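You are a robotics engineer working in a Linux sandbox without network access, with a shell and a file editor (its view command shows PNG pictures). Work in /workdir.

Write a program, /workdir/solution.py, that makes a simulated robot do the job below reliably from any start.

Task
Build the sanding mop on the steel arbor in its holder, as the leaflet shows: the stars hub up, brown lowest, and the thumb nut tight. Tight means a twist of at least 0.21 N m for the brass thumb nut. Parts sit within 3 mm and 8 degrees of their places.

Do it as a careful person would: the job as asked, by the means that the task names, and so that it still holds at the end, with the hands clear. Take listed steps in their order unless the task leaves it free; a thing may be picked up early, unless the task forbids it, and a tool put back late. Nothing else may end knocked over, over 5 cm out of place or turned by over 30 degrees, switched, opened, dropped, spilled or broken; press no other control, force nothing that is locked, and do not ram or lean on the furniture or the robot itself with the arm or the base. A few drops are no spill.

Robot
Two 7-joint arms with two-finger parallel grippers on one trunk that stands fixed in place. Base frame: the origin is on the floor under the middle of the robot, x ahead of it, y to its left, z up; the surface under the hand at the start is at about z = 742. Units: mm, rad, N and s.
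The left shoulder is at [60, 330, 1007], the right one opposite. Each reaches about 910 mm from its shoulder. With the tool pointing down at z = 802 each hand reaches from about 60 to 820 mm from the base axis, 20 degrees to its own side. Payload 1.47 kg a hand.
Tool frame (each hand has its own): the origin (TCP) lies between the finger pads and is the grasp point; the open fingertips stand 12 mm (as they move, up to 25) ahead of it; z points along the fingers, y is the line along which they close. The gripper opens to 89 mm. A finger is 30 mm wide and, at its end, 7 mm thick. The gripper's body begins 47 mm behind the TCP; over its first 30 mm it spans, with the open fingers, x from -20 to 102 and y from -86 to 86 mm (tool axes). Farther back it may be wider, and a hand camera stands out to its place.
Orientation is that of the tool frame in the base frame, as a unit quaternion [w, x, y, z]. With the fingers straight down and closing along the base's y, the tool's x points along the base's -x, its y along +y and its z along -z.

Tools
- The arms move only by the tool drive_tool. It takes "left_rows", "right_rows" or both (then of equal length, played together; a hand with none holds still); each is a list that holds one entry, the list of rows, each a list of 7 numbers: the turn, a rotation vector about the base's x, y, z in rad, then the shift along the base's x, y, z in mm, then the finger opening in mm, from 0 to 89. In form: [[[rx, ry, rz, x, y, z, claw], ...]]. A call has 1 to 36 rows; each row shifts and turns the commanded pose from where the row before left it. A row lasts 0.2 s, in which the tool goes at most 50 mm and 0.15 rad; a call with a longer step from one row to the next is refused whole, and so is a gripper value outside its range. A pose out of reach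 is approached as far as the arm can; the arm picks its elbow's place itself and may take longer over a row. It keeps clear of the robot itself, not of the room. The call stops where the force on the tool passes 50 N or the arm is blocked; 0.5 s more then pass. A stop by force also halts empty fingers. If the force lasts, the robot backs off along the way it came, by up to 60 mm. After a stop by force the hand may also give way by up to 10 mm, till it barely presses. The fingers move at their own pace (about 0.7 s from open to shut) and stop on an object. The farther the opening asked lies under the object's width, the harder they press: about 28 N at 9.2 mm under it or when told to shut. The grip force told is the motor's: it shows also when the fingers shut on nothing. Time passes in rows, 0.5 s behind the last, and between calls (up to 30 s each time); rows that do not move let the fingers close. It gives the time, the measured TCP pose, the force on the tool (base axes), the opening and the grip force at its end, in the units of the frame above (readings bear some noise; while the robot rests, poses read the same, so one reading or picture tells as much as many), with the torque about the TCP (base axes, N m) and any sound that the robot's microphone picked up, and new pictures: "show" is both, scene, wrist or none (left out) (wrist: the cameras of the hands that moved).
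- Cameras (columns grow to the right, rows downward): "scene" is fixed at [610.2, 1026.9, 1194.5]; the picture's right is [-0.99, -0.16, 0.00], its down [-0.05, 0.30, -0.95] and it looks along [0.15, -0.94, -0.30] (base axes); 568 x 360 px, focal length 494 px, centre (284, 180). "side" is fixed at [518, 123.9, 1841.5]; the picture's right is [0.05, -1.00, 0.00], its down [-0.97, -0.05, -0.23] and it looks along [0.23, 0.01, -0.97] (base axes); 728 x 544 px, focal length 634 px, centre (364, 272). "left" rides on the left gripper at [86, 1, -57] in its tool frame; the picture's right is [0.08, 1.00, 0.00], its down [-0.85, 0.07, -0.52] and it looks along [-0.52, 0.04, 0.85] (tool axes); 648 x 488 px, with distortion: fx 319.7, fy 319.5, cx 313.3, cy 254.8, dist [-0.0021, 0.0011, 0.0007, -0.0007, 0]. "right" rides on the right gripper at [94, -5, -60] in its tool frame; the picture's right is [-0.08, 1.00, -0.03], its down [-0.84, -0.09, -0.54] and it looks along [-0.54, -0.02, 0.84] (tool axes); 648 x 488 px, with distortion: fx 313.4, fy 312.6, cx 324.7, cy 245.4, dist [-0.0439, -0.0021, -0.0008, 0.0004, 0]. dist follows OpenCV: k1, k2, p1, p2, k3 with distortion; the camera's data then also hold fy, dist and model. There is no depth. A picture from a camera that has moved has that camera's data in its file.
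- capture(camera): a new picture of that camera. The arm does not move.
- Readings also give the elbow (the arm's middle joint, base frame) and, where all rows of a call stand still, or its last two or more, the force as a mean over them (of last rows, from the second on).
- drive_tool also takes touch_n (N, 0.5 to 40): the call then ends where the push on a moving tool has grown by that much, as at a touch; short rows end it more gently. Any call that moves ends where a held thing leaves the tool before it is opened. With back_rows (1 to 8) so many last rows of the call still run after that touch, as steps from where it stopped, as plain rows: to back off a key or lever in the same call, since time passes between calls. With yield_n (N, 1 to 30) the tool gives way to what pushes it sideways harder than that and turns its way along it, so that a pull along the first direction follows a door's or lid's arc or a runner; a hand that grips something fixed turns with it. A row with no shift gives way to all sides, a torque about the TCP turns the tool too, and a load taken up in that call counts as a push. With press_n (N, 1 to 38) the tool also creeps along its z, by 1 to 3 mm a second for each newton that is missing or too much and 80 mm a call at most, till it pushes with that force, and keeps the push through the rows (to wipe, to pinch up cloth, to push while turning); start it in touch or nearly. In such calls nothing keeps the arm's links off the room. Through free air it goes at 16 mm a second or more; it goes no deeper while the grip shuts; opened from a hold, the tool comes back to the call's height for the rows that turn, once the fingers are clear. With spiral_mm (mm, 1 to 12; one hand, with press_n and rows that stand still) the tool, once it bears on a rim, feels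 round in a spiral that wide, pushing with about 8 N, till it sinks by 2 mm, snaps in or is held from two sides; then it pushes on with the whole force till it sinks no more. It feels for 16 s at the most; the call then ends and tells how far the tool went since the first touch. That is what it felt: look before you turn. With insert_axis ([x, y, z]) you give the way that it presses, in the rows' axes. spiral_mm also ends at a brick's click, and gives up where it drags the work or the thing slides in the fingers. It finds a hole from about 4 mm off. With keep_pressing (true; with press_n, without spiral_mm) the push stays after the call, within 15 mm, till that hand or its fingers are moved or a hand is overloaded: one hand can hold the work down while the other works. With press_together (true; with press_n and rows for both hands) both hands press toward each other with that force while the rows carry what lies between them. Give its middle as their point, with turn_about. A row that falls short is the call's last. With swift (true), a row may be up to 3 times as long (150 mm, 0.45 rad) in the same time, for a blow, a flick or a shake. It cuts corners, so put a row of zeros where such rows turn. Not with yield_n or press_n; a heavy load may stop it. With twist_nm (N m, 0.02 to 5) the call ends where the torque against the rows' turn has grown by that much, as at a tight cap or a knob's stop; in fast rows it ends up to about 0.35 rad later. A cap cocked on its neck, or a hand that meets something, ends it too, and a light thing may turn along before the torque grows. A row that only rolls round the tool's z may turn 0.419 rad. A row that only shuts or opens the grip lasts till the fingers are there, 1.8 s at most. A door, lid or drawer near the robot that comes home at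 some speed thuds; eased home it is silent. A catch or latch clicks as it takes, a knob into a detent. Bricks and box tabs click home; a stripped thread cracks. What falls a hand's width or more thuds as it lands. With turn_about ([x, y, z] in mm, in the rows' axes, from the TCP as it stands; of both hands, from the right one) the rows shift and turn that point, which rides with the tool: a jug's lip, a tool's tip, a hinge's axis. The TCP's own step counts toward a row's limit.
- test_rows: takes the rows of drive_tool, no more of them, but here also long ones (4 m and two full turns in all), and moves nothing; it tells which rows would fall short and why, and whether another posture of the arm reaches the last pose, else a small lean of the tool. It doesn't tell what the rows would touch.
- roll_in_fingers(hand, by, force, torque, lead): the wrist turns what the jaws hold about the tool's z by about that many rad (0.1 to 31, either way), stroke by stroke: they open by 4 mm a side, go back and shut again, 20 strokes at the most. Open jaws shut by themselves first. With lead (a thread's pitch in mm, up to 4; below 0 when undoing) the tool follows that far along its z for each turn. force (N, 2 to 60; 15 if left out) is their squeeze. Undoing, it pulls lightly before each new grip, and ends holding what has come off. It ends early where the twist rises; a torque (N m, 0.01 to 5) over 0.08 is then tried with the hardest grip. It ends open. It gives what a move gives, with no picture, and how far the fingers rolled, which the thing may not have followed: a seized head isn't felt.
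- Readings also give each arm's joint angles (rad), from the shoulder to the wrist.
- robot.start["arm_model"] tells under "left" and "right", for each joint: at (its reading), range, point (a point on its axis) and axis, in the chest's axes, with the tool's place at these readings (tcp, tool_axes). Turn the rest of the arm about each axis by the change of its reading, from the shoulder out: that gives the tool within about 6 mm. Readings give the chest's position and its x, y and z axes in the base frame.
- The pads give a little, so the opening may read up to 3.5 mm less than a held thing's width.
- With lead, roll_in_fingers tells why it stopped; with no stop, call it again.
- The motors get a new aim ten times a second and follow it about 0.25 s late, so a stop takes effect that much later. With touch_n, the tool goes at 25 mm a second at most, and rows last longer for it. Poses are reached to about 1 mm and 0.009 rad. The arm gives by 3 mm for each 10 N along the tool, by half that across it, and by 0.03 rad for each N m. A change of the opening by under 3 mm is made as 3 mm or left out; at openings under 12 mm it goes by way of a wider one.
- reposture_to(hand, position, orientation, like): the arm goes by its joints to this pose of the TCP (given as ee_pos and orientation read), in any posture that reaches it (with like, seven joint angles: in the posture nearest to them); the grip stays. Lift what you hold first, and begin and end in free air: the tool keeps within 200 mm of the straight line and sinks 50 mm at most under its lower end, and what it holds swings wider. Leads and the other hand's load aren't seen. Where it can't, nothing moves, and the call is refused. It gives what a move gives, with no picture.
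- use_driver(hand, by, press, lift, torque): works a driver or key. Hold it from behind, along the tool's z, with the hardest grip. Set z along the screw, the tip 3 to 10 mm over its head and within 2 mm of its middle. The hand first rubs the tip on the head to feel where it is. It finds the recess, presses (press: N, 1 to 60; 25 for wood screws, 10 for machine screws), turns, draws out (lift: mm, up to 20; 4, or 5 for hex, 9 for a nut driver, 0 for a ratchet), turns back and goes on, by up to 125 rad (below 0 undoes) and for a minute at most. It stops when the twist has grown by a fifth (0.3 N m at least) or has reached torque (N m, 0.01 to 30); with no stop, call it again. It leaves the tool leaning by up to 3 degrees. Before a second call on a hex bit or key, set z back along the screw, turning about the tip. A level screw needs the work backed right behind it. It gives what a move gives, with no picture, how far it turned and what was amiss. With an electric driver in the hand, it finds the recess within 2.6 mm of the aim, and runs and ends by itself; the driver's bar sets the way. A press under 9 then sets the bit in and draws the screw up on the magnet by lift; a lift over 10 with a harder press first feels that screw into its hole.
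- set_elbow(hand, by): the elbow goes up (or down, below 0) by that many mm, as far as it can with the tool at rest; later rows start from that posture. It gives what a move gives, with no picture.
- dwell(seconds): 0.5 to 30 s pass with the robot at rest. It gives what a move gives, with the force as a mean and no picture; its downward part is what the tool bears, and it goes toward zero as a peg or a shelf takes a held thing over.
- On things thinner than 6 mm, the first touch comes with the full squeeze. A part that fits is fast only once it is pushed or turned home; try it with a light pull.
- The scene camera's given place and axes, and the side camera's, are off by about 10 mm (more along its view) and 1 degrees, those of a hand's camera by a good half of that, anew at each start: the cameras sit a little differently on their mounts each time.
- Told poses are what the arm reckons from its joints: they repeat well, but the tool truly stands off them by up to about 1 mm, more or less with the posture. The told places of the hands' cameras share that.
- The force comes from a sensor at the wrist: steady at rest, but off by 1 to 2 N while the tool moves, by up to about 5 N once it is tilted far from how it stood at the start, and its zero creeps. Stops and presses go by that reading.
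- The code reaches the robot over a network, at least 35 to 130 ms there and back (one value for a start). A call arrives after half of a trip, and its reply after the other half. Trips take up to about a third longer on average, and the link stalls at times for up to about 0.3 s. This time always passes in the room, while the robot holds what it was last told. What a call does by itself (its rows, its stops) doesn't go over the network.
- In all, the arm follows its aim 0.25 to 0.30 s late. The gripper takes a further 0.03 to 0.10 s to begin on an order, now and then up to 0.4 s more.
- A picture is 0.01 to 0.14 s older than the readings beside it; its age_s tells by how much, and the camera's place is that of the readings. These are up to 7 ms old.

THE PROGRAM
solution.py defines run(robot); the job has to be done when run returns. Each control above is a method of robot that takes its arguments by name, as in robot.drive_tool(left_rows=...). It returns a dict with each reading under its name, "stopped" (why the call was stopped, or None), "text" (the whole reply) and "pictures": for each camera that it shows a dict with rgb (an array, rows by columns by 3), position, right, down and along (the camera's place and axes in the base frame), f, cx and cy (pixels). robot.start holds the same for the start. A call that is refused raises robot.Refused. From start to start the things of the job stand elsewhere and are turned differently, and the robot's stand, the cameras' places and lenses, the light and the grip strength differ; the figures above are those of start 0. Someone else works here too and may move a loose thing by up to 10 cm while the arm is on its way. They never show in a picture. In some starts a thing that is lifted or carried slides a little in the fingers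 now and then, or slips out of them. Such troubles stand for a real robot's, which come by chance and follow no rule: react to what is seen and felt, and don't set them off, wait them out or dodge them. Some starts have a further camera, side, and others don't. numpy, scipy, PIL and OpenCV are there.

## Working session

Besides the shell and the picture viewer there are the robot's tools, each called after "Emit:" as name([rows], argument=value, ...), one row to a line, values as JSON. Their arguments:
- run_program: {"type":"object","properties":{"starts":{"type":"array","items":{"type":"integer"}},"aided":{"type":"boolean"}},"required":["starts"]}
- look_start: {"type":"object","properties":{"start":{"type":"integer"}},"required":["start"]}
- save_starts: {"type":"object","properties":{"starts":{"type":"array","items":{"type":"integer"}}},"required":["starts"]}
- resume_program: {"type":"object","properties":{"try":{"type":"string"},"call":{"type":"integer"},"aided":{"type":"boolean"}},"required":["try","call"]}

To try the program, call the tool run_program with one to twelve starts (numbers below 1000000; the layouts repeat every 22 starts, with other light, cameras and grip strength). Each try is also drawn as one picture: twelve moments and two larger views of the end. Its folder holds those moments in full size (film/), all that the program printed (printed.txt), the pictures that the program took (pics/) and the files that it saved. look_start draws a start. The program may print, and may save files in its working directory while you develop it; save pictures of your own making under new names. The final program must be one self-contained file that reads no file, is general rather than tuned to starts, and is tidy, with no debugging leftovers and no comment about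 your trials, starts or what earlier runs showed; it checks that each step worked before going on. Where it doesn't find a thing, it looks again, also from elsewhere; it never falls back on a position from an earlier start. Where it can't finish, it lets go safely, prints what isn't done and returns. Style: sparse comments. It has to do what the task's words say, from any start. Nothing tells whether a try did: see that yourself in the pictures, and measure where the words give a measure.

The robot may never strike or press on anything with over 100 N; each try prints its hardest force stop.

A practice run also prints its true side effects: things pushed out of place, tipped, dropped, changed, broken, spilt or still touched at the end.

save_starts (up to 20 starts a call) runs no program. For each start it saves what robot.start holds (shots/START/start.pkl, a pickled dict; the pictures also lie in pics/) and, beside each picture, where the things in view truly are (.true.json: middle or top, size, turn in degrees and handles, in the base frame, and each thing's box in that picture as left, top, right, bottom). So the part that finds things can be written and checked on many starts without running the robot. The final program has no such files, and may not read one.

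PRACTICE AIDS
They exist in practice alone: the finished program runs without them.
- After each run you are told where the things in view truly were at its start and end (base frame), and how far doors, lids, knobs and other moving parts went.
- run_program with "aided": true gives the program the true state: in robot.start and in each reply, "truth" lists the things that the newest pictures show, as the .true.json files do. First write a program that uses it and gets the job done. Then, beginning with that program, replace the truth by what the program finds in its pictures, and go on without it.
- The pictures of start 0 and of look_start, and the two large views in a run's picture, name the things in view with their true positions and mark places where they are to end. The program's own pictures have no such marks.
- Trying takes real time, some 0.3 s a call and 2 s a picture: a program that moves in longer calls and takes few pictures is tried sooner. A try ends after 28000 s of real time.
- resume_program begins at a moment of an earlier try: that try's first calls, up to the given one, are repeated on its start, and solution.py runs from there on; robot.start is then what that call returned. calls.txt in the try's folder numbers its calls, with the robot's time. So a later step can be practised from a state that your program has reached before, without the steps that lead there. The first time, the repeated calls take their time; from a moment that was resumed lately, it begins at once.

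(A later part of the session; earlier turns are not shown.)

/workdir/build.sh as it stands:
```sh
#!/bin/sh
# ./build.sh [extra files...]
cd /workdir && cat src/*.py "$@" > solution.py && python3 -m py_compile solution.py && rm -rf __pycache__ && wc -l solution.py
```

Emit:
run_program(starts=[4044,4045,4046,4047,4048,4049,4050,4051,4052,4053,4054,4055])

```text
start 4044: the program ran to its end; ended at 486 s after 213 calls; force stops 1, the hardest at 50 N; side effects: none; picture: runs/044_start4044/film.png
truly, at the start (base frame, mm): metal flange middle [625.0, -10.0, 747.0], turned -44.0 degrees; brown sanding star middle [401.0, -34.0, 749.0], turned -73.0 degrees; wooden spacer middle [515.0, -30.0, 747.0], turned -107.0 degrees; red sanding star middle [680.0, 360.0, 749.0], turned 16.0 degrees; wooden spacer middle [712.0, 224.0, 747.0], turned 88.0 degrees; orange sanding star middle [615.0, -195.0, 749.0], turned -41.0 degrees; wooden spacer middle [679.0, 91.0, 747.0], turned 66.0 degrees; yellow sanding star middle [421.0, 356.0, 749.0], turned 171.0 degrees; metal flange middle [515.0, 254.0, 747.0], turned 9.0 degrees; brass thumb nut middle [562.0, 170.0, 748.0], turned 88.0 degrees; steel arbor middle [586.0, 83.0, 823.0], turned -89.0 degrees
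truly, at the end (base frame, mm): metal flange middle [586.0, 83.0, 790.0], turned -28.0 degrees; brown sanding star middle [586.0, 83.0, 802.0], turned -51.0 degrees; wooden spacer middle [586.0, 83.0, 835.0], turned -71.0 degrees; red sanding star middle [586.0, 83.0, 824.0], turned -11.0 degrees; wooden spacer middle [586.0, 83.0, 857.0], turned 126.0 degrees; orange sanding star middle [586.0, 83.0, 846.0], turned 44.0 degrees; wooden spacer middle [587.0, 83.0, 813.0], turned 49.0 degrees; yellow sanding star middle [586.0, 83.0, 868.0], turned 140.0 degrees; metal flange middle [586.0, 83.0, 879.0], turned -9.0 degrees; brass thumb nut middle [586.0, 83.0, 890.0], turned -38.0 degrees
The mop is built and its nut is tight.

start 4045: the program ran to its end; ended at 463 s after 205 calls; force stops 0; side effects: none; picture: runs/044_start4045/film.png
truly, at the start (base frame, mm): metal flange middle [551.0, 117.0, 742.0], turned 172.0 degrees; brown sanding star middle [437.0, 14.0, 743.0], turned 16.0 degrees; wooden spacer middle [483.0, 282.0, 741.0], turned -21.0 degrees; red sanding star middle [707.0, -70.0, 743.0], turned -31.0 degrees; wooden spacer middle [569.0, 401.0, 741.0], turned 107.0 degrees; orange sanding star middle [715.0, 381.0, 743.0], turned 159.0 degrees; wooden spacer middle [753.0, 289.0, 741.0], turned 0.0 degrees; yellow sanding star middle [662.0, 507.0, 743.0], turned 93.0 degrees; metal flange middle [736.0, 125.0, 742.0], turned 139.0 degrees; brass thumb nut middle [602.0, 154.0, 743.0], turned 58.0 degrees; steel arbor middle [636.0, 263.0, 818.0], turned -99.0 degrees
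truly, at the end (base frame, mm): metal flange middle [636.0, 262.0, 785.0], turned 176.0 degrees; brown sanding star middle [636.0, 262.0, 796.0], turned 49.0 degrees; wooden spacer middle [636.0, 263.0, 829.0], turned -61.0 degrees; red sanding star middle [636.0, 263.0, 818.0], turned 65.0 degrees; wooden spacer middle [636.0, 262.0, 851.0], turned 92.0 degrees; orange sanding star middle [636.0, 263.0, 840.0], turned 147.0 degrees; wooden spacer middle [636.0, 263.0, 807.0], turned -27.0 degrees; yellow sanding star middle [636.0, 262.0, 862.0], turned 70.0 degrees; metal flange middle [636.0, 262.0, 874.0], turned -155.0 degrees; brass thumb nut middle [636.0, 263.0, 885.0], turned 121.0 degrees; steel arbor middle [636.0, 263.0, 818.0], turned -98.0 degrees
The mop is built and its nut is tight.

start 4046: the program ran to its end; ended at 473 s after 199 calls; force stops 0; side effects: none; picture: runs/044_start4046/film.png
truly, at the start (base frame, mm): metal flange middle [423.0, 153.0, 746.0], turned -148.0 degrees; brown sanding star middle [664.0, 459.0, 748.0], turned 114.0 degrees; wooden spacer middle [470.0, 276.0, 746.0], turned 42.0 degrees; red sanding star middle [460.0, 8.0, 748.0], turned 173.0 degrees; wooden spacer middle [764.0, -25.0, 746.0], turned 43.0 degrees; orange sanding star middle [497.0, 469.0, 748.0], turned 108.0 degrees; wooden spacer middle [715.0, 178.0, 746.0], turned 9.0 degrees; yellow sanding star middle [522.0, -142.0, 748.0], turned -35.0 degrees; metal flange middle [699.0, 105.0, 746.0], turned 69.0 degrees; brass thumb nut middle [699.0, 254.0, 747.0], turned -6.0 degrees; steel arbor middle [597.0, 127.0, 822.0], turned -84.0 degrees
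truly, at the end (base frame, mm): metal flange middle [597.0, 128.0, 878.0], turned -144.0 degrees; brown sanding star middle [597.0, 128.0, 801.0], turned 83.0 degrees; wooden spacer middle [596.0, 127.0, 834.0], turned 24.0 degrees; red sanding star middle [597.0, 128.0, 823.0], turned -173.0 degrees; wooden spacer middle [597.0, 127.0, 856.0], turned 106.0 degrees; orange sanding star middle [597.0, 127.0, 845.0], turned 68.0 degrees; wooden spacer middle [597.0, 128.0, 812.0], turned -161.0 degrees; yellow sanding star middle [597.0, 127.0, 867.0], turned -11.0 degrees; metal flange middle [597.0, 127.0, 789.0], turned 96.0 degrees; brass thumb nut middle [597.0, 128.0, 889.0], turned -106.0 degrees; steel arbor middle [597.0, 128.0, 822.0], turned -85.0 degrees
The mop is built and its nut is tight.

start 4047: the program ran to its end; ended at 537 s after 238 calls; force stops 0; side effects: none; picture: runs/044_start4047/film.png
truly, at the start (base frame, mm): metal flange middle [427.0, 369.0, 751.0], turned 16.0 degrees; brown sanding star middle [496.0, 106.0, 753.0], turned 60.0 degrees; wooden spacer middle [697.0, 522.0, 751.0], turned 149.0 degrees; red sanding star middle [687.0, 659.0, 753.0], turned 13.0 degrees; wooden spacer middle [646.0, 498.0, 751.0], turned 100.0 degrees; orange sanding star middle [622.0, 173.0, 753.0], turned -102.0 degrees; wooden spacer middle [674.0, 318.0, 751.0], turned -97.0 degrees; yellow sanding star middle [383.0, 597.0, 753.0], turned 31.0 degrees; metal flange middle [538.0, 274.0, 751.0], turned -18.0 degrees; brass thumb nut middle [778.0, 60.0, 752.0], turned 39.0 degrees; steel arbor middle [595.0, 381.0, 827.0], turned -86.0 degrees
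truly, at the end (base frame, mm): metal flange middle [595.0, 381.0, 883.0], turned -14.0 degrees; brown sanding star middle [595.0, 381.0, 806.0], turned 90.0 degrees; wooden spacer middle [595.0, 381.0, 861.0], turned 93.0 degrees; red sanding star middle [596.0, 381.0, 828.0], turned -20.0 degrees; wooden spacer middle [595.0, 381.0, 839.0], turned 73.0 degrees; orange sanding star middle [596.0, 381.0, 850.0], turned -84.0 degrees; wooden spacer middle [595.0, 382.0, 817.0], turned -94.0 degrees; yellow sanding star middle [595.0, 381.0, 871.0], turned -6.0 degrees; metal flange middle [595.0, 381.0, 794.0], turned -40.0 degrees; brass thumb nut middle [595.0, 381.0, 894.0], turned 54.0 degrees; steel arbor middle [595.0, 381.0, 827.0], turned -88.0 degrees
Trying again: the red star slipped out of the fingers.
Trying again: the nut slipped out of the fingers.
The mop is built and its nut is tight.

start 4048: the program ran to its end; ended at 506 s after 223 calls; force stops 0; side effects: none; picture: runs/044_start4048/film.png
truly, at the start (base frame, mm): metal flange middle [549.0, -57.0, 743.0], turned -136.0 degrees; brown sanding star middle [723.0, 51.0, 745.0], turned 119.0 degrees; wooden spacer middle [514.0, 80.0, 743.0], turned 129.0 degrees; red sanding star middle [575.0, 475.0, 745.0], turned -15.0 degrees; wooden spacer middle [409.0, 104.0, 743.0], turned -9.0 degrees; orange sanding star middle [698.0, 331.0, 745.0], turned 80.0 degrees; wooden spacer middle [377.0, 187.0, 743.0], turned -80.0 degrees; yellow sanding star middle [527.0, 310.0, 745.0], turned 8.0 degrees; metal flange middle [807.0, -94.0, 743.0], turned 39.0 degrees; brass thumb nut middle [705.0, 130.0, 744.0], turned -7.0 degrees; steel arbor middle [607.0,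 174.0, 819.0], turned -80.0 degrees
truly, at the end (base frame, mm): metal flange middle [607.0, 174.0, 786.0], turned -120.0 degrees; brown sanding star middle [607.0, 174.0, 798.0], turned 123.0 degrees; wooden spacer middle [607.0, 174.0, 809.0], turned 126.0 degrees; red sanding star middle [607.0, 174.0, 820.0], turned -49.0 degrees; wooden spacer middle [607.0, 174.0, 830.0], turned 8.0 degrees; orange sanding star middle [607.0, 174.0, 841.0], turned 120.0 degrees; wooden spacer middle [607.0, 174.0, 852.0], turned -71.0 degrees; yellow sanding star middle [607.0, 174.0, 863.0], turned -5.0 degrees; metal flange middle [607.0, 174.0, 875.0], turned 27.0 degrees; brass thumb nut middle [607.0, 174.0, 886.0], turned -12.0 degrees; steel arbor middle [607.0, 174.0, 819.0], turned -80.0 degrees
Trying again: the flange wasn't where it had been seen.
Trying again: the flange wasn't where it had been seen.
The mop is built and its nut is tight.

start 4049: the program ran to its end; ended at 495 s after 222 calls; force stops 0; side effects: none; picture: runs/044_start4049/film.png
truly, at the start (base frame, mm): metal flange middle [533.0, 106.0, 751.0], turned -158.0 degrees; brown sanding star middle [814.0, 578.0, 752.0], turned 49.0 degrees; wooden spacer middle [674.0, 444.0, 750.0], turned -54.0 degrees; red sanding star middle [510.0, 263.0, 752.0], turned -32.0 degrees; wooden spacer middle [674.0, -12.0, 750.0], turned -126.0 degrees; orange sanding star middle [758.0, 353.0, 752.0], turned -159.0 degrees; wooden spacer middle [692.0, 47.0, 750.0], turned 0.0 degrees; yellow sanding star middle [612.0, 563.0, 752.0], turned 123.0 degrees; metal flange middle [711.0, 119.0, 751.0], turned 26.0 degrees; brass thumb nut middle [544.0, 351.0, 752.0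], turned 10.0 degrees; steel arbor middle [677.0, 251.0, 827.0], turned -100.0 degrees
truly, at the end (base frame, mm): metal flange middle [677.0, 251.0, 794.0], turned -148.0 degrees; brown sanding star middle [677.0, 251.0, 805.0], turned 78.0 degrees; wooden spacer middle [677.0, 251.0, 816.0], turned -78.0 degrees; red sanding star middle [677.0, 250.0, 827.0], turned -30.0 degrees; wooden spacer middle [678.0, 250.0, 860.0], turned -104.0 degrees; orange sanding star middle [678.0, 250.0, 849.0], turned -168.0 degrees; wooden spacer middle [677.0, 251.0, 838.0], turned 70.0 degrees; yellow sanding star middle [678.0, 250.0, 871.0], turned 93.0 degrees; metal flange middle [678.0, 251.0, 882.0], turned 123.0 degrees; brass thumb nut middle [677.0, 251.0, 893.0], turned -14.0 degrees; steel arbor middle [677.0, 251.0, 827.0], turned -100.0 degrees
Trying again: the flange wasn't where it had been seen.
Trying again: the flange wasn't where it had been seen.
The mop is built and its nut is tight.

start 4050: the program ran to its end; ended at 481 s after 222 calls; force stops 0; side effects: none; picture: runs/044_start4050/film.png
truly, at the start (base frame, mm): metal flange middle [456.0, 453.0, 744.0], turned 11.0 degrees; brown sanding star middle [380.0, 569.0, 745.0], turned -165.0 degrees; wooden spacer middle [688.0, 406.0, 743.0], turned -74.0 degrees; red sanding star middle [676.0, 526.0, 745.0], turned -78.0 degrees; wooden spacer middle [449.0, 138.0, 743.0], turned 51.0 degrees; orange sanding star middle [425.0, 249.0, 745.0], turned 52.0 degrees; wooden spacer middle [582.0, 546.0, 743.0], turned 119.0 degrees; yellow sanding star middle [532.0, 109.0, 745.0], turned -77.0 degrees; metal flange middle [671.0, 259.0, 744.0], turned -73.0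 degrees; brass thumb nut middle [572.0, 405.0, 745.0], turned 167.0 degrees; steel arbor middle [560.0, 307.0, 820.0], turned -91.0 degrees
truly, at the end (base frame, mm): metal flange middle [560.0, 308.0, 875.0], turned -41.0 degrees; brown sanding star middle [560.0, 307.0, 798.0], turned 157.0 degrees; wooden spacer middle [560.0, 307.0, 809.0], turned -107.0 degrees; red sanding star middle [559.0, 307.0, 820.0], turned -100.0 degrees; wooden spacer middle [560.0, 307.0, 831.0], turned 72.0 degrees; orange sanding star middle [560.0, 307.0, 842.0], turned 58.0 degrees; wooden spacer middle [560.0, 308.0, 853.0], turned 92.0 degrees; yellow sanding star middle [560.0, 307.0, 864.0], turned -55.0 degrees; metal flange middle [560.0, 308.0, 787.0], turned -25.0 degrees; brass thumb nut middle [560.0, 307.0, 886.0], turned 84.0 degrees; steel arbor middle [560.0, 307.0, 820.0], turned -92.0 degrees
Trying again: the orange star wasn't where it had been seen.
Trying again: the orange star wasn't where it had been seen.
Trying again: the flange slipped out of the fingers.
The mop is built and its nut is tight.

start 4051: the program ran to its end; ended at 468 s after 210 calls; force stops 0; side effects: none; picture: runs/044_start4051/film.png
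truly, at the start (base frame, mm): metal flange middle [564.0, 28.0, 742.0], turned 162.0 degrees; brown sanding star middle [500.0, 525.0, 744.0], turned -25.0 degrees; wooden spacer middle [419.0, 319.0, 742.0], turned -101.0 degrees; red sanding star middle [661.0, 624.0, 744.0], turned 138.0 degrees; wooden spacer middle [616.0, 469.0, 742.0], turned 77.0 degrees; orange sanding star middle [447.0, 87.0, 744.0], turned -82.0 degrees; wooden spacer middle [648.0, 387.0, 742.0], turned -75.0 degrees; yellow sanding star middle [627.0, 138.0, 744.0], turned 28.0 degrees; metal flange middle [425.0, 431.0, 742.0], turned 137.0 degrees; brass thumb nut middle [472.0, 213.0, 743.0], turned -29.0 degrees; steel arbor middle [578.0, 280.0, 818.0], turned -91.0 degrees
truly, at the end (base frame, mm): metal flange middle [578.0, 280.0, 874.0], turned -172.0 degrees; brown sanding star middle [577.0, 280.0, 797.0], turned -52.0 degrees; wooden spacer middle [577.0, 280.0, 830.0], turned -115.0 degrees; red sanding star middle [578.0, 280.0, 819.0], turned 104.0 degrees; wooden spacer middle [578.0, 280.0, 852.0], turned 58.0 degrees; orange sanding star middle [578.0, 280.0, 841.0], turned -56.0 degrees; wooden spacer middle [577.0, 280.0, 808.0], turned -81.0 degrees; yellow sanding star middle [578.0, 280.0, 863.0], turned 41.0 degrees; metal flange middle [577.0, 280.0, 785.0], turned 118.0 degrees; brass thumb nut middle [577.0, 280.0, 885.0], turned -38.0 degrees; steel arbor middle [577.0, 280.0, 818.0], turned -91.0 degrees
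Trying again: the red star slid in the fingers.
Trying again: the orange star wasn't where it had been seen.
Trying again: the orange star wasn't where it had been seen.
The mop is built and its nut is tight.

start 4052: the program ran to its end; ended at 478 s after 200 calls; force stops 0; side effects: none; picture: runs/044_start4052/film.png
truly, at the start (base frame, mm): metal flange middle [497.0, 172.0, 746.0], turned -105.0 degrees; brown sanding star middle [482.0, 317.0, 747.0], turned 147.0 degrees; wooden spacer middle [699.0, 75.0, 745.0], turned -74.0 degrees; red sanding star middle [374.0, 25.0, 747.0], turned 10.0 degrees; wooden spacer middle [526.0, -50.0, 745.0], turned 0.0 degrees; orange sanding star middle [671.0, 289.0, 747.0], turned 17.0 degrees; wooden spacer middle [647.0, 146.0, 745.0], turned -93.0 degrees; yellow sanding star middle [572.0, -195.0, 747.0], turned 48.0 degrees; metal flange middle [560.0, 179.0, 746.0], turned -98.0 degrees; brass thumb nut middle [660.0, -44.0, 747.0], turned 28.0 degrees; steel arbor middle [584.0, 79.0, 822.0], turned -88.0 degrees
truly, at the end (base frame, mm): metal flange middle [584.0, 79.0, 878.0], turned -128.0 degrees; brown sanding star middle [584.0, 79.0, 800.0], turned 121.0 degrees; wooden spacer middle [584.0, 79.0, 833.0], turned -134.0 degrees; red sanding star middle [584.0, 79.0, 822.0], turned 23.0 degrees; wooden spacer middle [584.0, 79.0, 855.0], turned 12.0 degrees; orange sanding star middle [584.0, 79.0, 844.0], turned -8.0 degrees; wooden spacer middle [584.0, 79.0, 811.0], turned -143.0 degrees; yellow sanding star middle [584.0, 79.0, 866.0], turned 80.0 degrees; metal flange middle [584.0, 79.0, 789.0], turned -77.0 degrees; brass thumb nut middle [584.0, 79.0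, 889.0], turned 14.0 degrees
The mop is built and its nut is tight.

start 4053: the program ran to its end; ended at 603 s after 276 calls; force stops 0; side effects: none; picture: runs/044_start4053/film.png
truly, at the start (base frame, mm): metal flange middle [680.0, 233.0, 738.0], turned 29.0 degrees; brown sanding star middle [698.0, -171.0, 739.0], turned 0.0 degrees; wooden spacer middle [324.0, -41.0, 737.0], turned -145.0 degrees; red sanding star middle [577.0, -247.0, 739.0], turned 59.0 degrees; wooden spacer middle [480.0, -19.0, 737.0], turned -149.0 degrees; orange sanding star middle [709.0, 335.0, 739.0], turned 138.0 degrees; wooden spacer middle [592.0, -37.0, 737.0], turned 106.0 degrees; yellow sanding star middle [453.0, 187.0, 739.0], turned 141.0 degrees; metal flange middle [464.0, 61.0, 738.0], turned -51.0 degrees; brass thumb nut middle [727.0, 112.0, 739.0], turned 151.0 degrees; steel arbor middle [583.0, 60.0, 814.0], turned -88.0 degrees
truly, at the end (base frame, mm): metal flange middle [583.0, 60.0, 869.0], turned -45.0 degrees; brown sanding star middle [583.0, 60.0, 792.0], turned 49.0 degrees; wooden spacer middle [583.0, 60.0, 847.0], turned -82.0 degrees; red sanding star middle [583.0, 60.0, 814.0], turned 129.0 degrees; wooden spacer middle [583.0, 60.0, 825.0], turned -167.0 degrees; orange sanding star middle [583.0, 60.0, 836.0], turned 100.0 degrees; wooden spacer middle [583.0, 60.0, 803.0], turned 133.0 degrees; yellow sanding star middle [583.0, 60.0, 858.0], turned 137.0 degrees; metal flange middle [583.0, 60.0, 781.0], turned -34.0 degrees; brass thumb nut middle [583.0, 60.0, 880.0], turned -36.0 degrees
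Trying again: the fingers didn't get a true hold of the red star.
Trying again: the yellow star slid in the fingers.
Trying again: the nut slipped out of the fingers.
The mop is built and its nut is tight.

start 4054: the program ran to its end; ended at 478 s after 203 calls; force stops 0; side effects: none; picture: runs/044_start4054/film.png
truly, at the start (base frame, mm): metal flange middle [688.0, 438.0, 737.0], turned -42.0 degrees; brown sanding star middle [640.0, 568.0, 739.0], turned 151.0 degrees; wooden spacer middle [439.0, 461.0, 737.0], turned 45.0 degrees; red sanding star middle [702.0, 240.0, 739.0], turned -109.0 degrees; wooden spacer middle [523.0, 517.0, 737.0], turned 93.0 degrees; orange sanding star middle [543.0, 691.0, 739.0], turned 35.0 degrees; wooden spacer middle [372.0, 463.0, 737.0], turned 82.0 degrees; yellow sanding star middle [348.0, 206.0, 739.0], turned 116.0 degrees; metal flange middle [507.0, 262.0, 737.0], turned 15.0 degrees; brass thumb nut middle [564.0, 322.0, 738.0], turned 62.0 degrees; steel arbor middle [578.0, 412.0, 813.0], turned -80.0 degrees
truly, at the end (base frame, mm): metal flange middle [578.0, 412.0, 780.0], turned 171.0 degrees; brown sanding star middle [577.0, 412.0, 792.0], turned 111.0 degrees; wooden spacer middle [578.0, 412.0, 825.0], turned 35.0 degrees; red sanding star middle [578.0, 412.0, 814.0], turned -97.0 degrees; wooden spacer middle [577.0, 412.0, 803.0], turned 21.0 degrees; orange sanding star middle [578.0, 412.0, 836.0], turned 5.0 degrees; wooden spacer middle [578.0, 412.0, 847.0], turned 66.0 degrees; yellow sanding star middle [578.0, 412.0, 858.0], turned 146.0 degrees; metal flange middle [578.0, 412.0, 869.0], turned 30.0 degrees; brass thumb nut middle [578.0, 412.0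, 880.0], turned 130.0 degrees; steel arbor middle [578.0, 412.0, 813.0], turned -82.0 degrees
The mop is built and its nut is tight.

start 4055: the program ran to its end; ended at 470 s after 211 calls; force stops 0; side effects: none; picture: runs/044_start4055/film.png
truly, at the start (base frame, mm): metal flange middle [492.0, 186.0, 739.0], turned -101.0 degrees; brown sanding star middle [533.0, 324.0, 740.0], turned 129.0 degrees; wooden spacer middle [604.0, 215.0, 738.0], turned 0.0 degrees; red sanding star middle [508.0, -76.0, 740.0], turned -99.0 degrees; wooden spacer middle [630.0, -212.0, 738.0], turned 107.0 degrees; orange sanding star middle [684.0, -114.0, 740.0], turned -74.0 degrees; wooden spacer middle [582.0, -18.0, 738.0], turned 156.0 degrees; yellow sanding star middle [716.0, 400.0, 740.0], turned 100.0 degrees; metal flange middle [666.0, 13.0, 739.0], turned -34.0 degrees; brass thumb nut middle [670.0, 190.0, 740.0], turned -43.0 degrees; steel arbor middle [559.0, 81.0, 815.0], turned -90.0 degrees
truly, at the end (base frame, mm): metal flange middle [559.0, 81.0, 782.0], turned -99.0 degrees; brown sanding star middle [559.0, 81.0, 793.0], turned 105.0 degrees; wooden spacer middle [559.0, 81.0, 826.0], turned -13.0 degrees; red sanding star middle [559.0, 81.0, 815.0], turned -84.0 degrees; wooden spacer middle [559.0, 81.0, 848.0], turned 176.0 degrees; orange sanding star middle [559.0, 81.0, 837.0], turned -25.0 degrees; wooden spacer middle [559.0, 81.0, 804.0], turned -140.0 degrees; yellow sanding star middle [559.0, 81.0, 859.0], turned 64.0 degrees; metal flange middle [559.0, 81.0, 870.0], turned -22.0 degrees; brass thumb nut middle [559.0, 81.0, 881.0], turned -39.0 degrees
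The mop is built and its nut is tight.
```

```bash
cd /workdir/runs && grep -i -E "stop|force" 044_start4044/calls.txt | head; for s in 4044 4045; do tail -24 044_start$s/calls.txt | sed 's/drive_tool/d/;s/ s / /' | tr '\n' ';'; echo; done
```

```text
190 284.2 capture;191 286.6 d;192 286.6 capture;193 289.2 d;194 290.4 d;195 290.4 capture;196 292.7 d;197 294.2 d;198 294.2 capture;199 295.5 d;200 298.3 d;201 299.5 d;202 363.2 roll_in_fingers;203 364.0 d;204 425.1 roll_in_fingers;205 425.9 d;206 461.0 roll_in_fingers;207 461.8 d;208 473.7 roll_in_fingers;209 474.7 d;210 477.3 d;211 481.9 d;212 482.8 d;213 485.6 d;
182 271.9 d;183 271.9 capture;184 274.5 d;185 275.7 d;186 275.7 capture;187 277.9 d;188 280.3 d;189 280.3 capture;190 282.3 d;191 285.5 d;192 286.7 d;193 348.7 roll_in_fingers;194 349.5 d;195 410.1 roll_in_fingers;196 410.9 d;197 435.4 roll_in_fingers;198 436.2 d;199 448.0 roll_in_fingers;200 449.2 d;201 451.6 d;202 454.0 d;203 459.0 d;204 460.6 d;205 463.0 d;
```

View /workdir/runs/044_start4044/film.png

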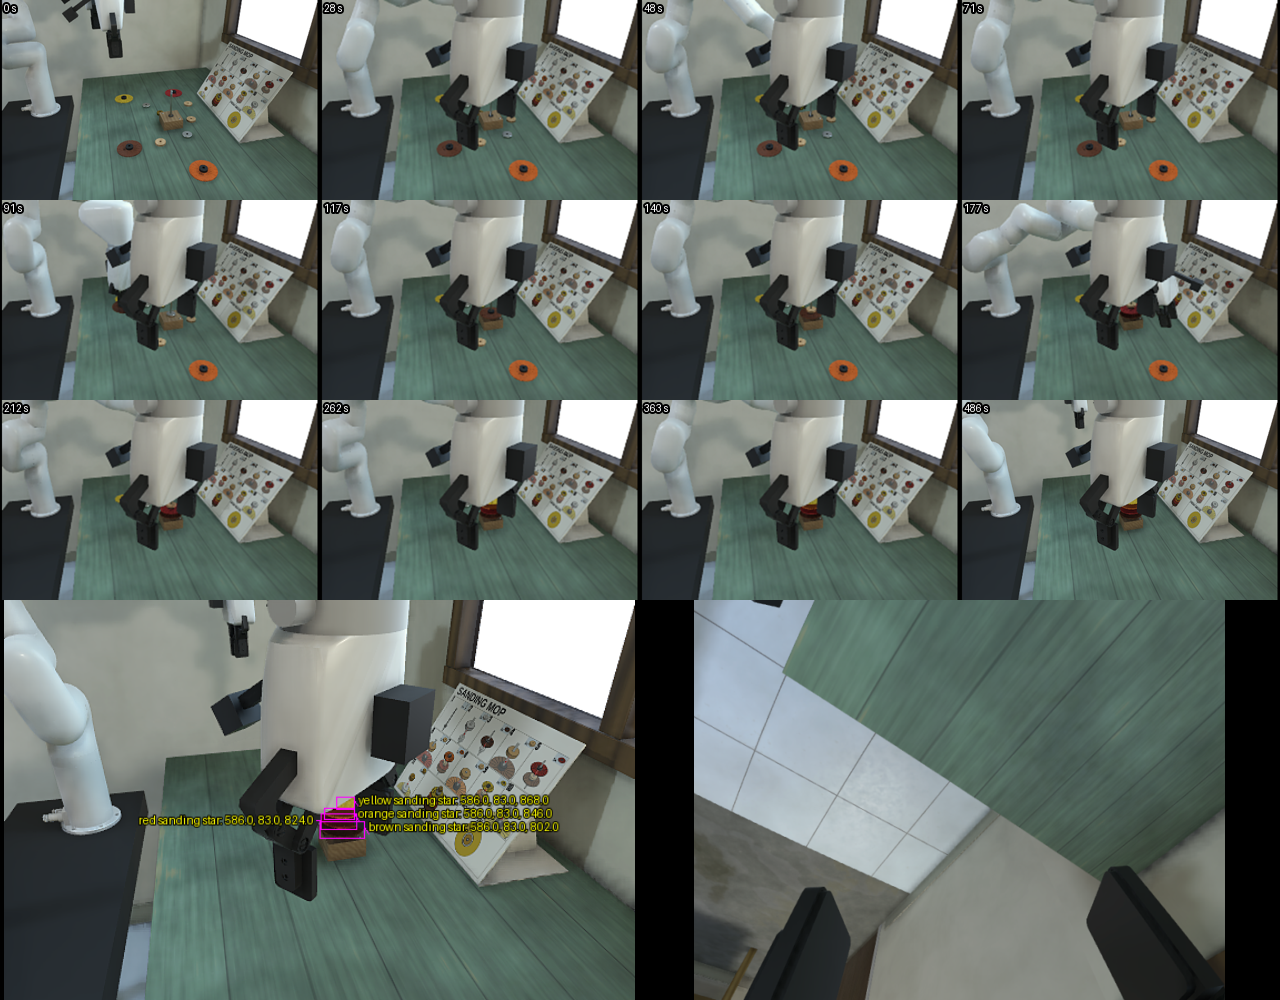

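```bash
cd /workdir && cat > solution.py <<'E'
def run(robot):
    r = robot.start
    print(r["stopped"], r["left_ee_pos"], r["left_force"], r["left_torque"], r["text"].split("chest axes")[1][60:500])
E
```

```text
(no output)
```

Emit:
resume_program(try="044_start4044", call=206)

```text
start 4044: the program ran to its end; ended at 461 s after 0 calls; force stops 1, the hardest at 50 N; side effects: none; picture: runs/045_start4044/film.png
truly, at the start (base frame, mm): metal flange middle [625.0, -10.0, 747.0], turned -44.0 degrees; brown sanding star middle [401.0, -34.0, 749.0], turned -73.0 degrees; wooden spacer middle [515.0, -30.0, 747.0], turned -107.0 degrees; red sanding star middle [680.0, 360.0, 749.0], turned 16.0 degrees; wooden spacer middle [712.0, 224.0, 747.0], turned 88.0 degrees; orange sanding star middle [615.0, -195.0, 749.0], turned -41.0 degrees; wooden spacer middle [679.0, 91.0, 747.0], turned 66.0 degrees; yellow sanding star middle [421.0, 356.0, 749.0], turned 171.0 degrees; metal flange middle [515.0, 254.0, 747.0], turned 9.0 degrees; brass thumb nut middle [562.0, 170.0, 748.0], turned 88.0 degrees; steel arbor middle [586.0, 83.0, 823.0], turned -89.0 degrees
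truly, at the end (base frame, mm): metal flange middle [586.0, 83.0, 790.0], turned -31.0 degrees; brown sanding star middle [586.0, 84.0, 802.0], turned -53.0 degrees; wooden spacer middle [586.0, 83.0, 835.0], turned -73.0 degrees; red sanding star middle [586.0, 83.0, 824.0], turned -13.0 degrees; wooden spacer middle [586.0, 83.0, 857.0], turned 124.0 degrees; orange sanding star middle [586.0, 84.0, 846.0], turned 42.0 degrees; wooden spacer middle [587.0, 83.0, 813.0], turned 47.0 degrees; yellow sanding star middle [586.0, 84.0, 868.0], turned 138.0 degrees; metal flange middle [586.0, 83.0, 879.0], turned -11.0 degrees; brass thumb nut middle [586.0, 83.0, 890.0], turned -40.0 degrees; steel arbor middle [586.0, 83.0, 823.0], turned -92.0 degrees; sanding mop leaflet middle [891.0, 111.0, 875.0], turned -90.0 degrees
the twist at the wrist rose to the torque asked for [586.5, 84.8, 912.9] [-0.5, -0.2, 0.2] [0.01, -0.07, 0.01] so far: 1, the hardest at 50 N
fingers rolled: 3.665
strokes: 4
stopped: the twist at the wrist rose to the torque asked for
```

Emit:
resume_program(try="044_start4044", call=208)

```text
start 4044: the program ran to its end; ended at 474 s after 0 calls; force stops 0; side effects: none; picture: runs/046_start4044/film.png
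truly, at the start (base frame, mm): metal flange middle [625.0, -10.0, 747.0], turned -44.0 degrees; brown sanding star middle [401.0, -34.0, 749.0], turned -73.0 degrees; wooden spacer middle [515.0, -30.0, 747.0], turned -107.0 degrees; red sanding star middle [680.0, 360.0, 749.0], turned 16.0 degrees; wooden spacer middle [712.0, 224.0, 747.0], turned 88.0 degrees; orange sanding star middle [615.0, -195.0, 749.0], turned -41.0 degrees; wooden spacer middle [679.0, 91.0, 747.0], turned 66.0 degrees; yellow sanding star middle [421.0, 356.0, 749.0], turned 171.0 degrees; metal flange middle [515.0, 254.0, 747.0], turned 9.0 degrees; brass thumb nut middle [562.0, 170.0, 748.0], turned 88.0 degrees; steel arbor middle [586.0, 83.0, 823.0], turned -89.0 degrees
truly, at the end (base frame, mm): brown sanding star middle [586.0, 83.0, 802.0], turned -51.0 degrees; red sanding star middle [586.0, 83.0, 824.0], turned -11.0 degrees; orange sanding star middle [586.0, 83.0, 846.0], turned 44.0 degrees; yellow sanding star middle [586.0, 83.0, 868.0], turned 140.0 degrees; metal flange middle [586.0, 83.0, 879.0], turned -9.0 degrees; brass thumb nut middle [586.0, 83.0, 890.0], turned -38.0 degrees; steel arbor middle [586.0, 83.0, 823.0], turned -90.0 degrees; sanding mop leaflet middle [891.0, 111.0, 875.0], turned -90.0 degrees
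the twist at the wrist rose to the torque asked for [586.8, 85.5, 912.8] [-0.3, -0.5, 0.1] [0.07, -0.06, 0.01] so far: 1, the hardest at 50 N
fingers rolled: 0.017
strokes: 2
stopped: the twist at the wrist rose to the torque asked for
```

```bash
cd /workdir && ./build.sh && md5sum solution.py
```

```text
1311 solution.py
622a056f0df839d8743394d0e5a714af  solution.py
```

```bash
cd /workdir && cat > solution.py <<'E'
def run(robot):
    r = robot.start
    print(r["stopped"], r["left_ee_pos"], r["left_force"], r["left_width"], r["text"].split("chest axes")[1][55:500])
E
```

```text
(no output)
```

Emit:
resume_program(try="044_start4044", call=201)

```text
start 4044: the program ran to its end; ended at 300 s after 0 calls; force stops 1, the hardest at 50 N; side effects: mop nut is still touched; picture: runs/047_start4044/film.png
truly, at the start (base frame, mm): metal flange middle [625.0, -10.0, 747.0], turned -44.0 degrees; brown sanding star middle [401.0, -34.0, 749.0], turned -73.0 degrees; wooden spacer middle [515.0, -30.0, 747.0], turned -107.0 degrees; red sanding star middle [680.0, 360.0, 749.0], turned 16.0 degrees; wooden spacer middle [712.0, 224.0, 747.0], turned 88.0 degrees; orange sanding star middle [615.0, -195.0, 749.0], turned -41.0 degrees; wooden spacer middle [679.0, 91.0, 747.0], turned 66.0 degrees; yellow sanding star middle [421.0, 356.0, 749.0], turned 171.0 degrees; metal flange middle [515.0, 254.0, 747.0], turned 9.0 degrees; brass thumb nut middle [562.0, 170.0, 748.0], turned 88.0 degrees; steel arbor middle [586.0, 83.0, 823.0], turned -89.0 degrees
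truly, at the end (base frame, mm): metal flange middle [586.0, 83.0, 790.0], turned -27.0 degrees; brown sanding star middle [587.0, 83.0, 802.0], turned -50.0 degrees; wooden spacer middle [587.0, 83.0, 834.0], turned -70.0 degrees; red sanding star middle [587.0, 83.0, 823.0], turned -10.0 degrees; wooden spacer middle [587.0, 83.0, 856.0], turned 127.0 degrees; orange sanding star middle [587.0, 83.0, 845.0], turned 45.0 degrees; wooden spacer middle [587.0, 83.0, 813.0], turned 50.0 degrees; yellow sanding star middle [587.0, 84.0, 867.0], turned 141.0 degrees; metal flange middle [587.0, 83.0, 879.0], turned -8.0 degrees; brass thumb nut middle [587.0, 83.0, 898.0], turned -30.0 degrees; steel arbor middle [587.0, 83.0, 823.0], turned -89.0 degrees; sanding mop leaflet middle [891.0, 111.0, 875.0], turned -90.0 degrees
None [586.9, 83.8, 919.2] [-1.3, 0.1, 4.9] 29.9 1.0]]
stops so far: 1, the hardest at 50 N
```

```bash
cd /workdir && cp solution.py /tmp/probe.py && ./build.sh && awk '{printf "%s%s:%.1f ", $1, substr($4,1,1), $2-p; p=$2}' runs/044_start4044/calls.txt | sed -E 's/[0-9]+c:[0-9.]+/|/g; s/d:/:/g'
```

```text
1311 solution.py
1:2.4 2s:1.4 3:2.7 4:2.7 | 6:1.9 | 8:3.5 | 10:3.6 11:2.2 | 13:3.8 14:3.5 | 16s:1.4 17:3.4 | 19:4.2 20:3.7 | 22:2.5 | 24:2.7 25:1.0 | 27:1.2 28:3.3 29:3.1 30:1.0 31:2.2 | 33:2.4 | 35:2.4 | 37:2.7 38:1.2 | 40:2.6 41:1.2 | 43:1.2 44:3.0 45:3.6 46:1.0 47:1.4 | 49:1.8 | 51:2.4 | 53:2.6 54:1.2 | 56:2.0 57:1.8 | 59:1.1 60:3.0 61:3.6 62:1.0 63:1.4 | 65:1.3 | 67:2.5 | 69:2.7 70:1.0 | 72:2.2 73:2.0 | 75:2.0 76:3.1 77:3.6 78:1.1 79:1.4 | 81:2.2 | 83:2.4 | 85:2.5 86:1.0 | 88:2.1 89:3.0 | 91:1.8 92:3.0 93:3.8 94:1.0 95:1.4 | 97:1.6 | 99:2.4 | 101:2.7 102:1.4 | 104:2.6 105:1.8 | 107:1.3 108:3.0 109:3.6 110:1.2 111:1.4 | 113:2.8 | 115:2.3 | 117:3.2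 118:0.9 119:1.3 120:3.8 121:3.3 122:1.0 123:2.2 | 125:2.8 | 127:2.3 | 129:2.4 130:1.0 | 132:2.0 133:1.8 | 135:1.0 136:3.1 137:3.2 138:1.2 139:1.4 | 141:2.4 | 143:3.2 | 145:2.7 146:1.2 | 148:2.3 149:1.6 | 151:1.3 152:3.0 153:2.6 154:1.0 155:1.2 | 157:2.4 | 159:2.3 | 161:2.4 162:1.1 | 164:2.2 165:2.4 | 167:1.1 168:3.0 169:2.3 170:1.1 171:1.3 | 173:1.8 | 175:2.3 | 177:2.8 178:1.5 | 180:2.2 181:1.6 | 183:1.2 184:3.0 185:1.4 186:1.0 187:1.0 | 189:1.4 | 191:2.4 | 193:2.6 194:1.2 | 196:2.3 197:1.5 | 199:1.3 200:2.8 201:1.2 202r:63.7 203:0.8 204r:61.1 205:0.8 206r:35.1 207:0.8 208r:11.9 209:1.0 210:2.6 211:4.6 212:0.9 213:2.8 
```

```bash
cd /workdir && cp /tmp/probe.py solution.py
```

```text
(no output)
```

Emit:
resume_program(try="044_start4044", call=31)

```text
start 4044: the program ran to its end; ended at 58 s after 0 calls; force stops 0; side effects: none; picture: runs/048_start4044/film.png
truly, at the start (base frame, mm): metal flange middle [625.0, -10.0, 747.0], turned -44.0 degrees; brown sanding star middle [401.0, -34.0, 749.0], turned -73.0 degrees; wooden spacer middle [515.0, -30.0, 747.0], turned -107.0 degrees; red sanding star middle [680.0, 360.0, 749.0], turned 16.0 degrees; wooden spacer middle [712.0, 224.0, 747.0], turned 88.0 degrees; orange sanding star middle [615.0, -195.0, 749.0], turned -41.0 degrees; wooden spacer middle [679.0, 91.0, 747.0], turned 66.0 degrees; yellow sanding star middle [421.0, 356.0, 749.0], turned 171.0 degrees; metal flange middle [515.0, 254.0, 747.0], turned 9.0 degrees; brass thumb nut middle [562.0, 170.0, 748.0], turned 88.0 degrees; steel arbor middle [586.0, 83.0, 823.0], turned -89.0 degrees
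truly, at the end (base frame, mm): metal flange middle [625.0, -10.0, 747.0], turned -44.0 degrees; brown sanding star middle [401.0, -34.0, 749.0], turned -73.0 degrees; wooden spacer middle [515.0, -30.0, 747.0], turned -107.0 degrees; red sanding star middle [680.0, 360.0, 749.0], turned 16.0 degrees; wooden spacer middle [712.0, 224.0, 747.0], turned 88.0 degrees; orange sanding star middle [615.0, -195.0, 749.0], turned -41.0 degrees; wooden spacer middle [679.0, 91.0, 747.0], turned 66.0 degrees; yellow sanding star middle [421.0, 356.0, 749.0], turned 171.0 degrees; metal flange middle [515.0, 254.0, 747.0], turned 9.0 degrees; brass thumb nut middle [586.0, 234.0, 748.0], turned -15.0 degrees; steel arbor middle [586.0, 83.0, 823.0], turned -89.0 degrees; sanding mop leaflet middle [891.0, 111.0, 875.0], turned -90.0 degrees
None [586.4, 234.9, 944.3] [-0.2, -0.2, -0.3] 43.9
```

Emit:
resume_program(try="044_start4044", call=118)

```text
start 4044: the program ran to its end; ended at 183 s after 0 calls; force stops 1, the hardest at 50 N; side effects: mop star2 is still touched; picture: runs/049_start4044/film.png
truly, at the start (base frame, mm): metal flange middle [625.0, -10.0, 747.0], turned -44.0 degrees; brown sanding star middle [401.0, -34.0, 749.0], turned -73.0 degrees; wooden spacer middle [515.0, -30.0, 747.0], turned -107.0 degrees; red sanding star middle [680.0, 360.0, 749.0], turned 16.0 degrees; wooden spacer middle [712.0, 224.0, 747.0], turned 88.0 degrees; orange sanding star middle [615.0, -195.0, 749.0], turned -41.0 degrees; wooden spacer middle [679.0, 91.0, 747.0], turned 66.0 degrees; yellow sanding star middle [421.0, 356.0, 749.0], turned 171.0 degrees; metal flange middle [515.0, 254.0, 747.0], turned 9.0 degrees; brass thumb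 nut middle [562.0, 170.0, 748.0], turned 88.0 degrees; steel arbor middle [586.0, 83.0, 823.0], turned -89.0 degrees
truly, at the end (base frame, mm): metal flange middle [586.0, 83.0, 790.0], turned -27.0 degrees; brown sanding star middle [586.0, 84.0, 802.0], turned -50.0 degrees; wooden spacer middle [586.0, 83.0, 835.0], turned -70.0 degrees; red sanding star middle [586.0, 83.0, 824.0], turned -10.0 degrees; wooden spacer middle [712.0, 224.0, 747.0], turned 88.0 degrees; orange sanding star middle [615.0, -196.0, 749.0], turned -42.0 degrees; wooden spacer middle [587.0, 83.0, 813.0], turned 50.0 degrees; yellow sanding star middle [421.0, 356.0, 749.0], turned 171.0 degrees; metal flange middle [515.0, 254.0, 747.0], turned 9.0 degrees; brass thumb nut middle [586.0, 234.0, 748.0], turned -15.0 degrees; steel arbor middle [586.0, 83.0, 823.0], turned -89.0 degrees; sanding mop leaflet middle [891.0, 111.0, 875.0], turned -90.0 degrees
stopped in row 1 (left hand): the force on the tool passed its limit at 50 N (the readings are from after the stop); the commanded pose is now the measured one [615.1, -194.7, 775.6] [-0.3, -0.2, -0.3] 26.8 tops so far: 1, the hardest at 50 N
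stopped in row 1 (left hand): the force on the tool passed its limit at 50 N (the readings are from after the stop); the commanded pose is now the measured one
```

```bash
cd /workdir && ./build.sh && md5sum solution.py
```

```text
1311 solution.py
622a056f0df839d8743394d0e5a714af  solution.py
```

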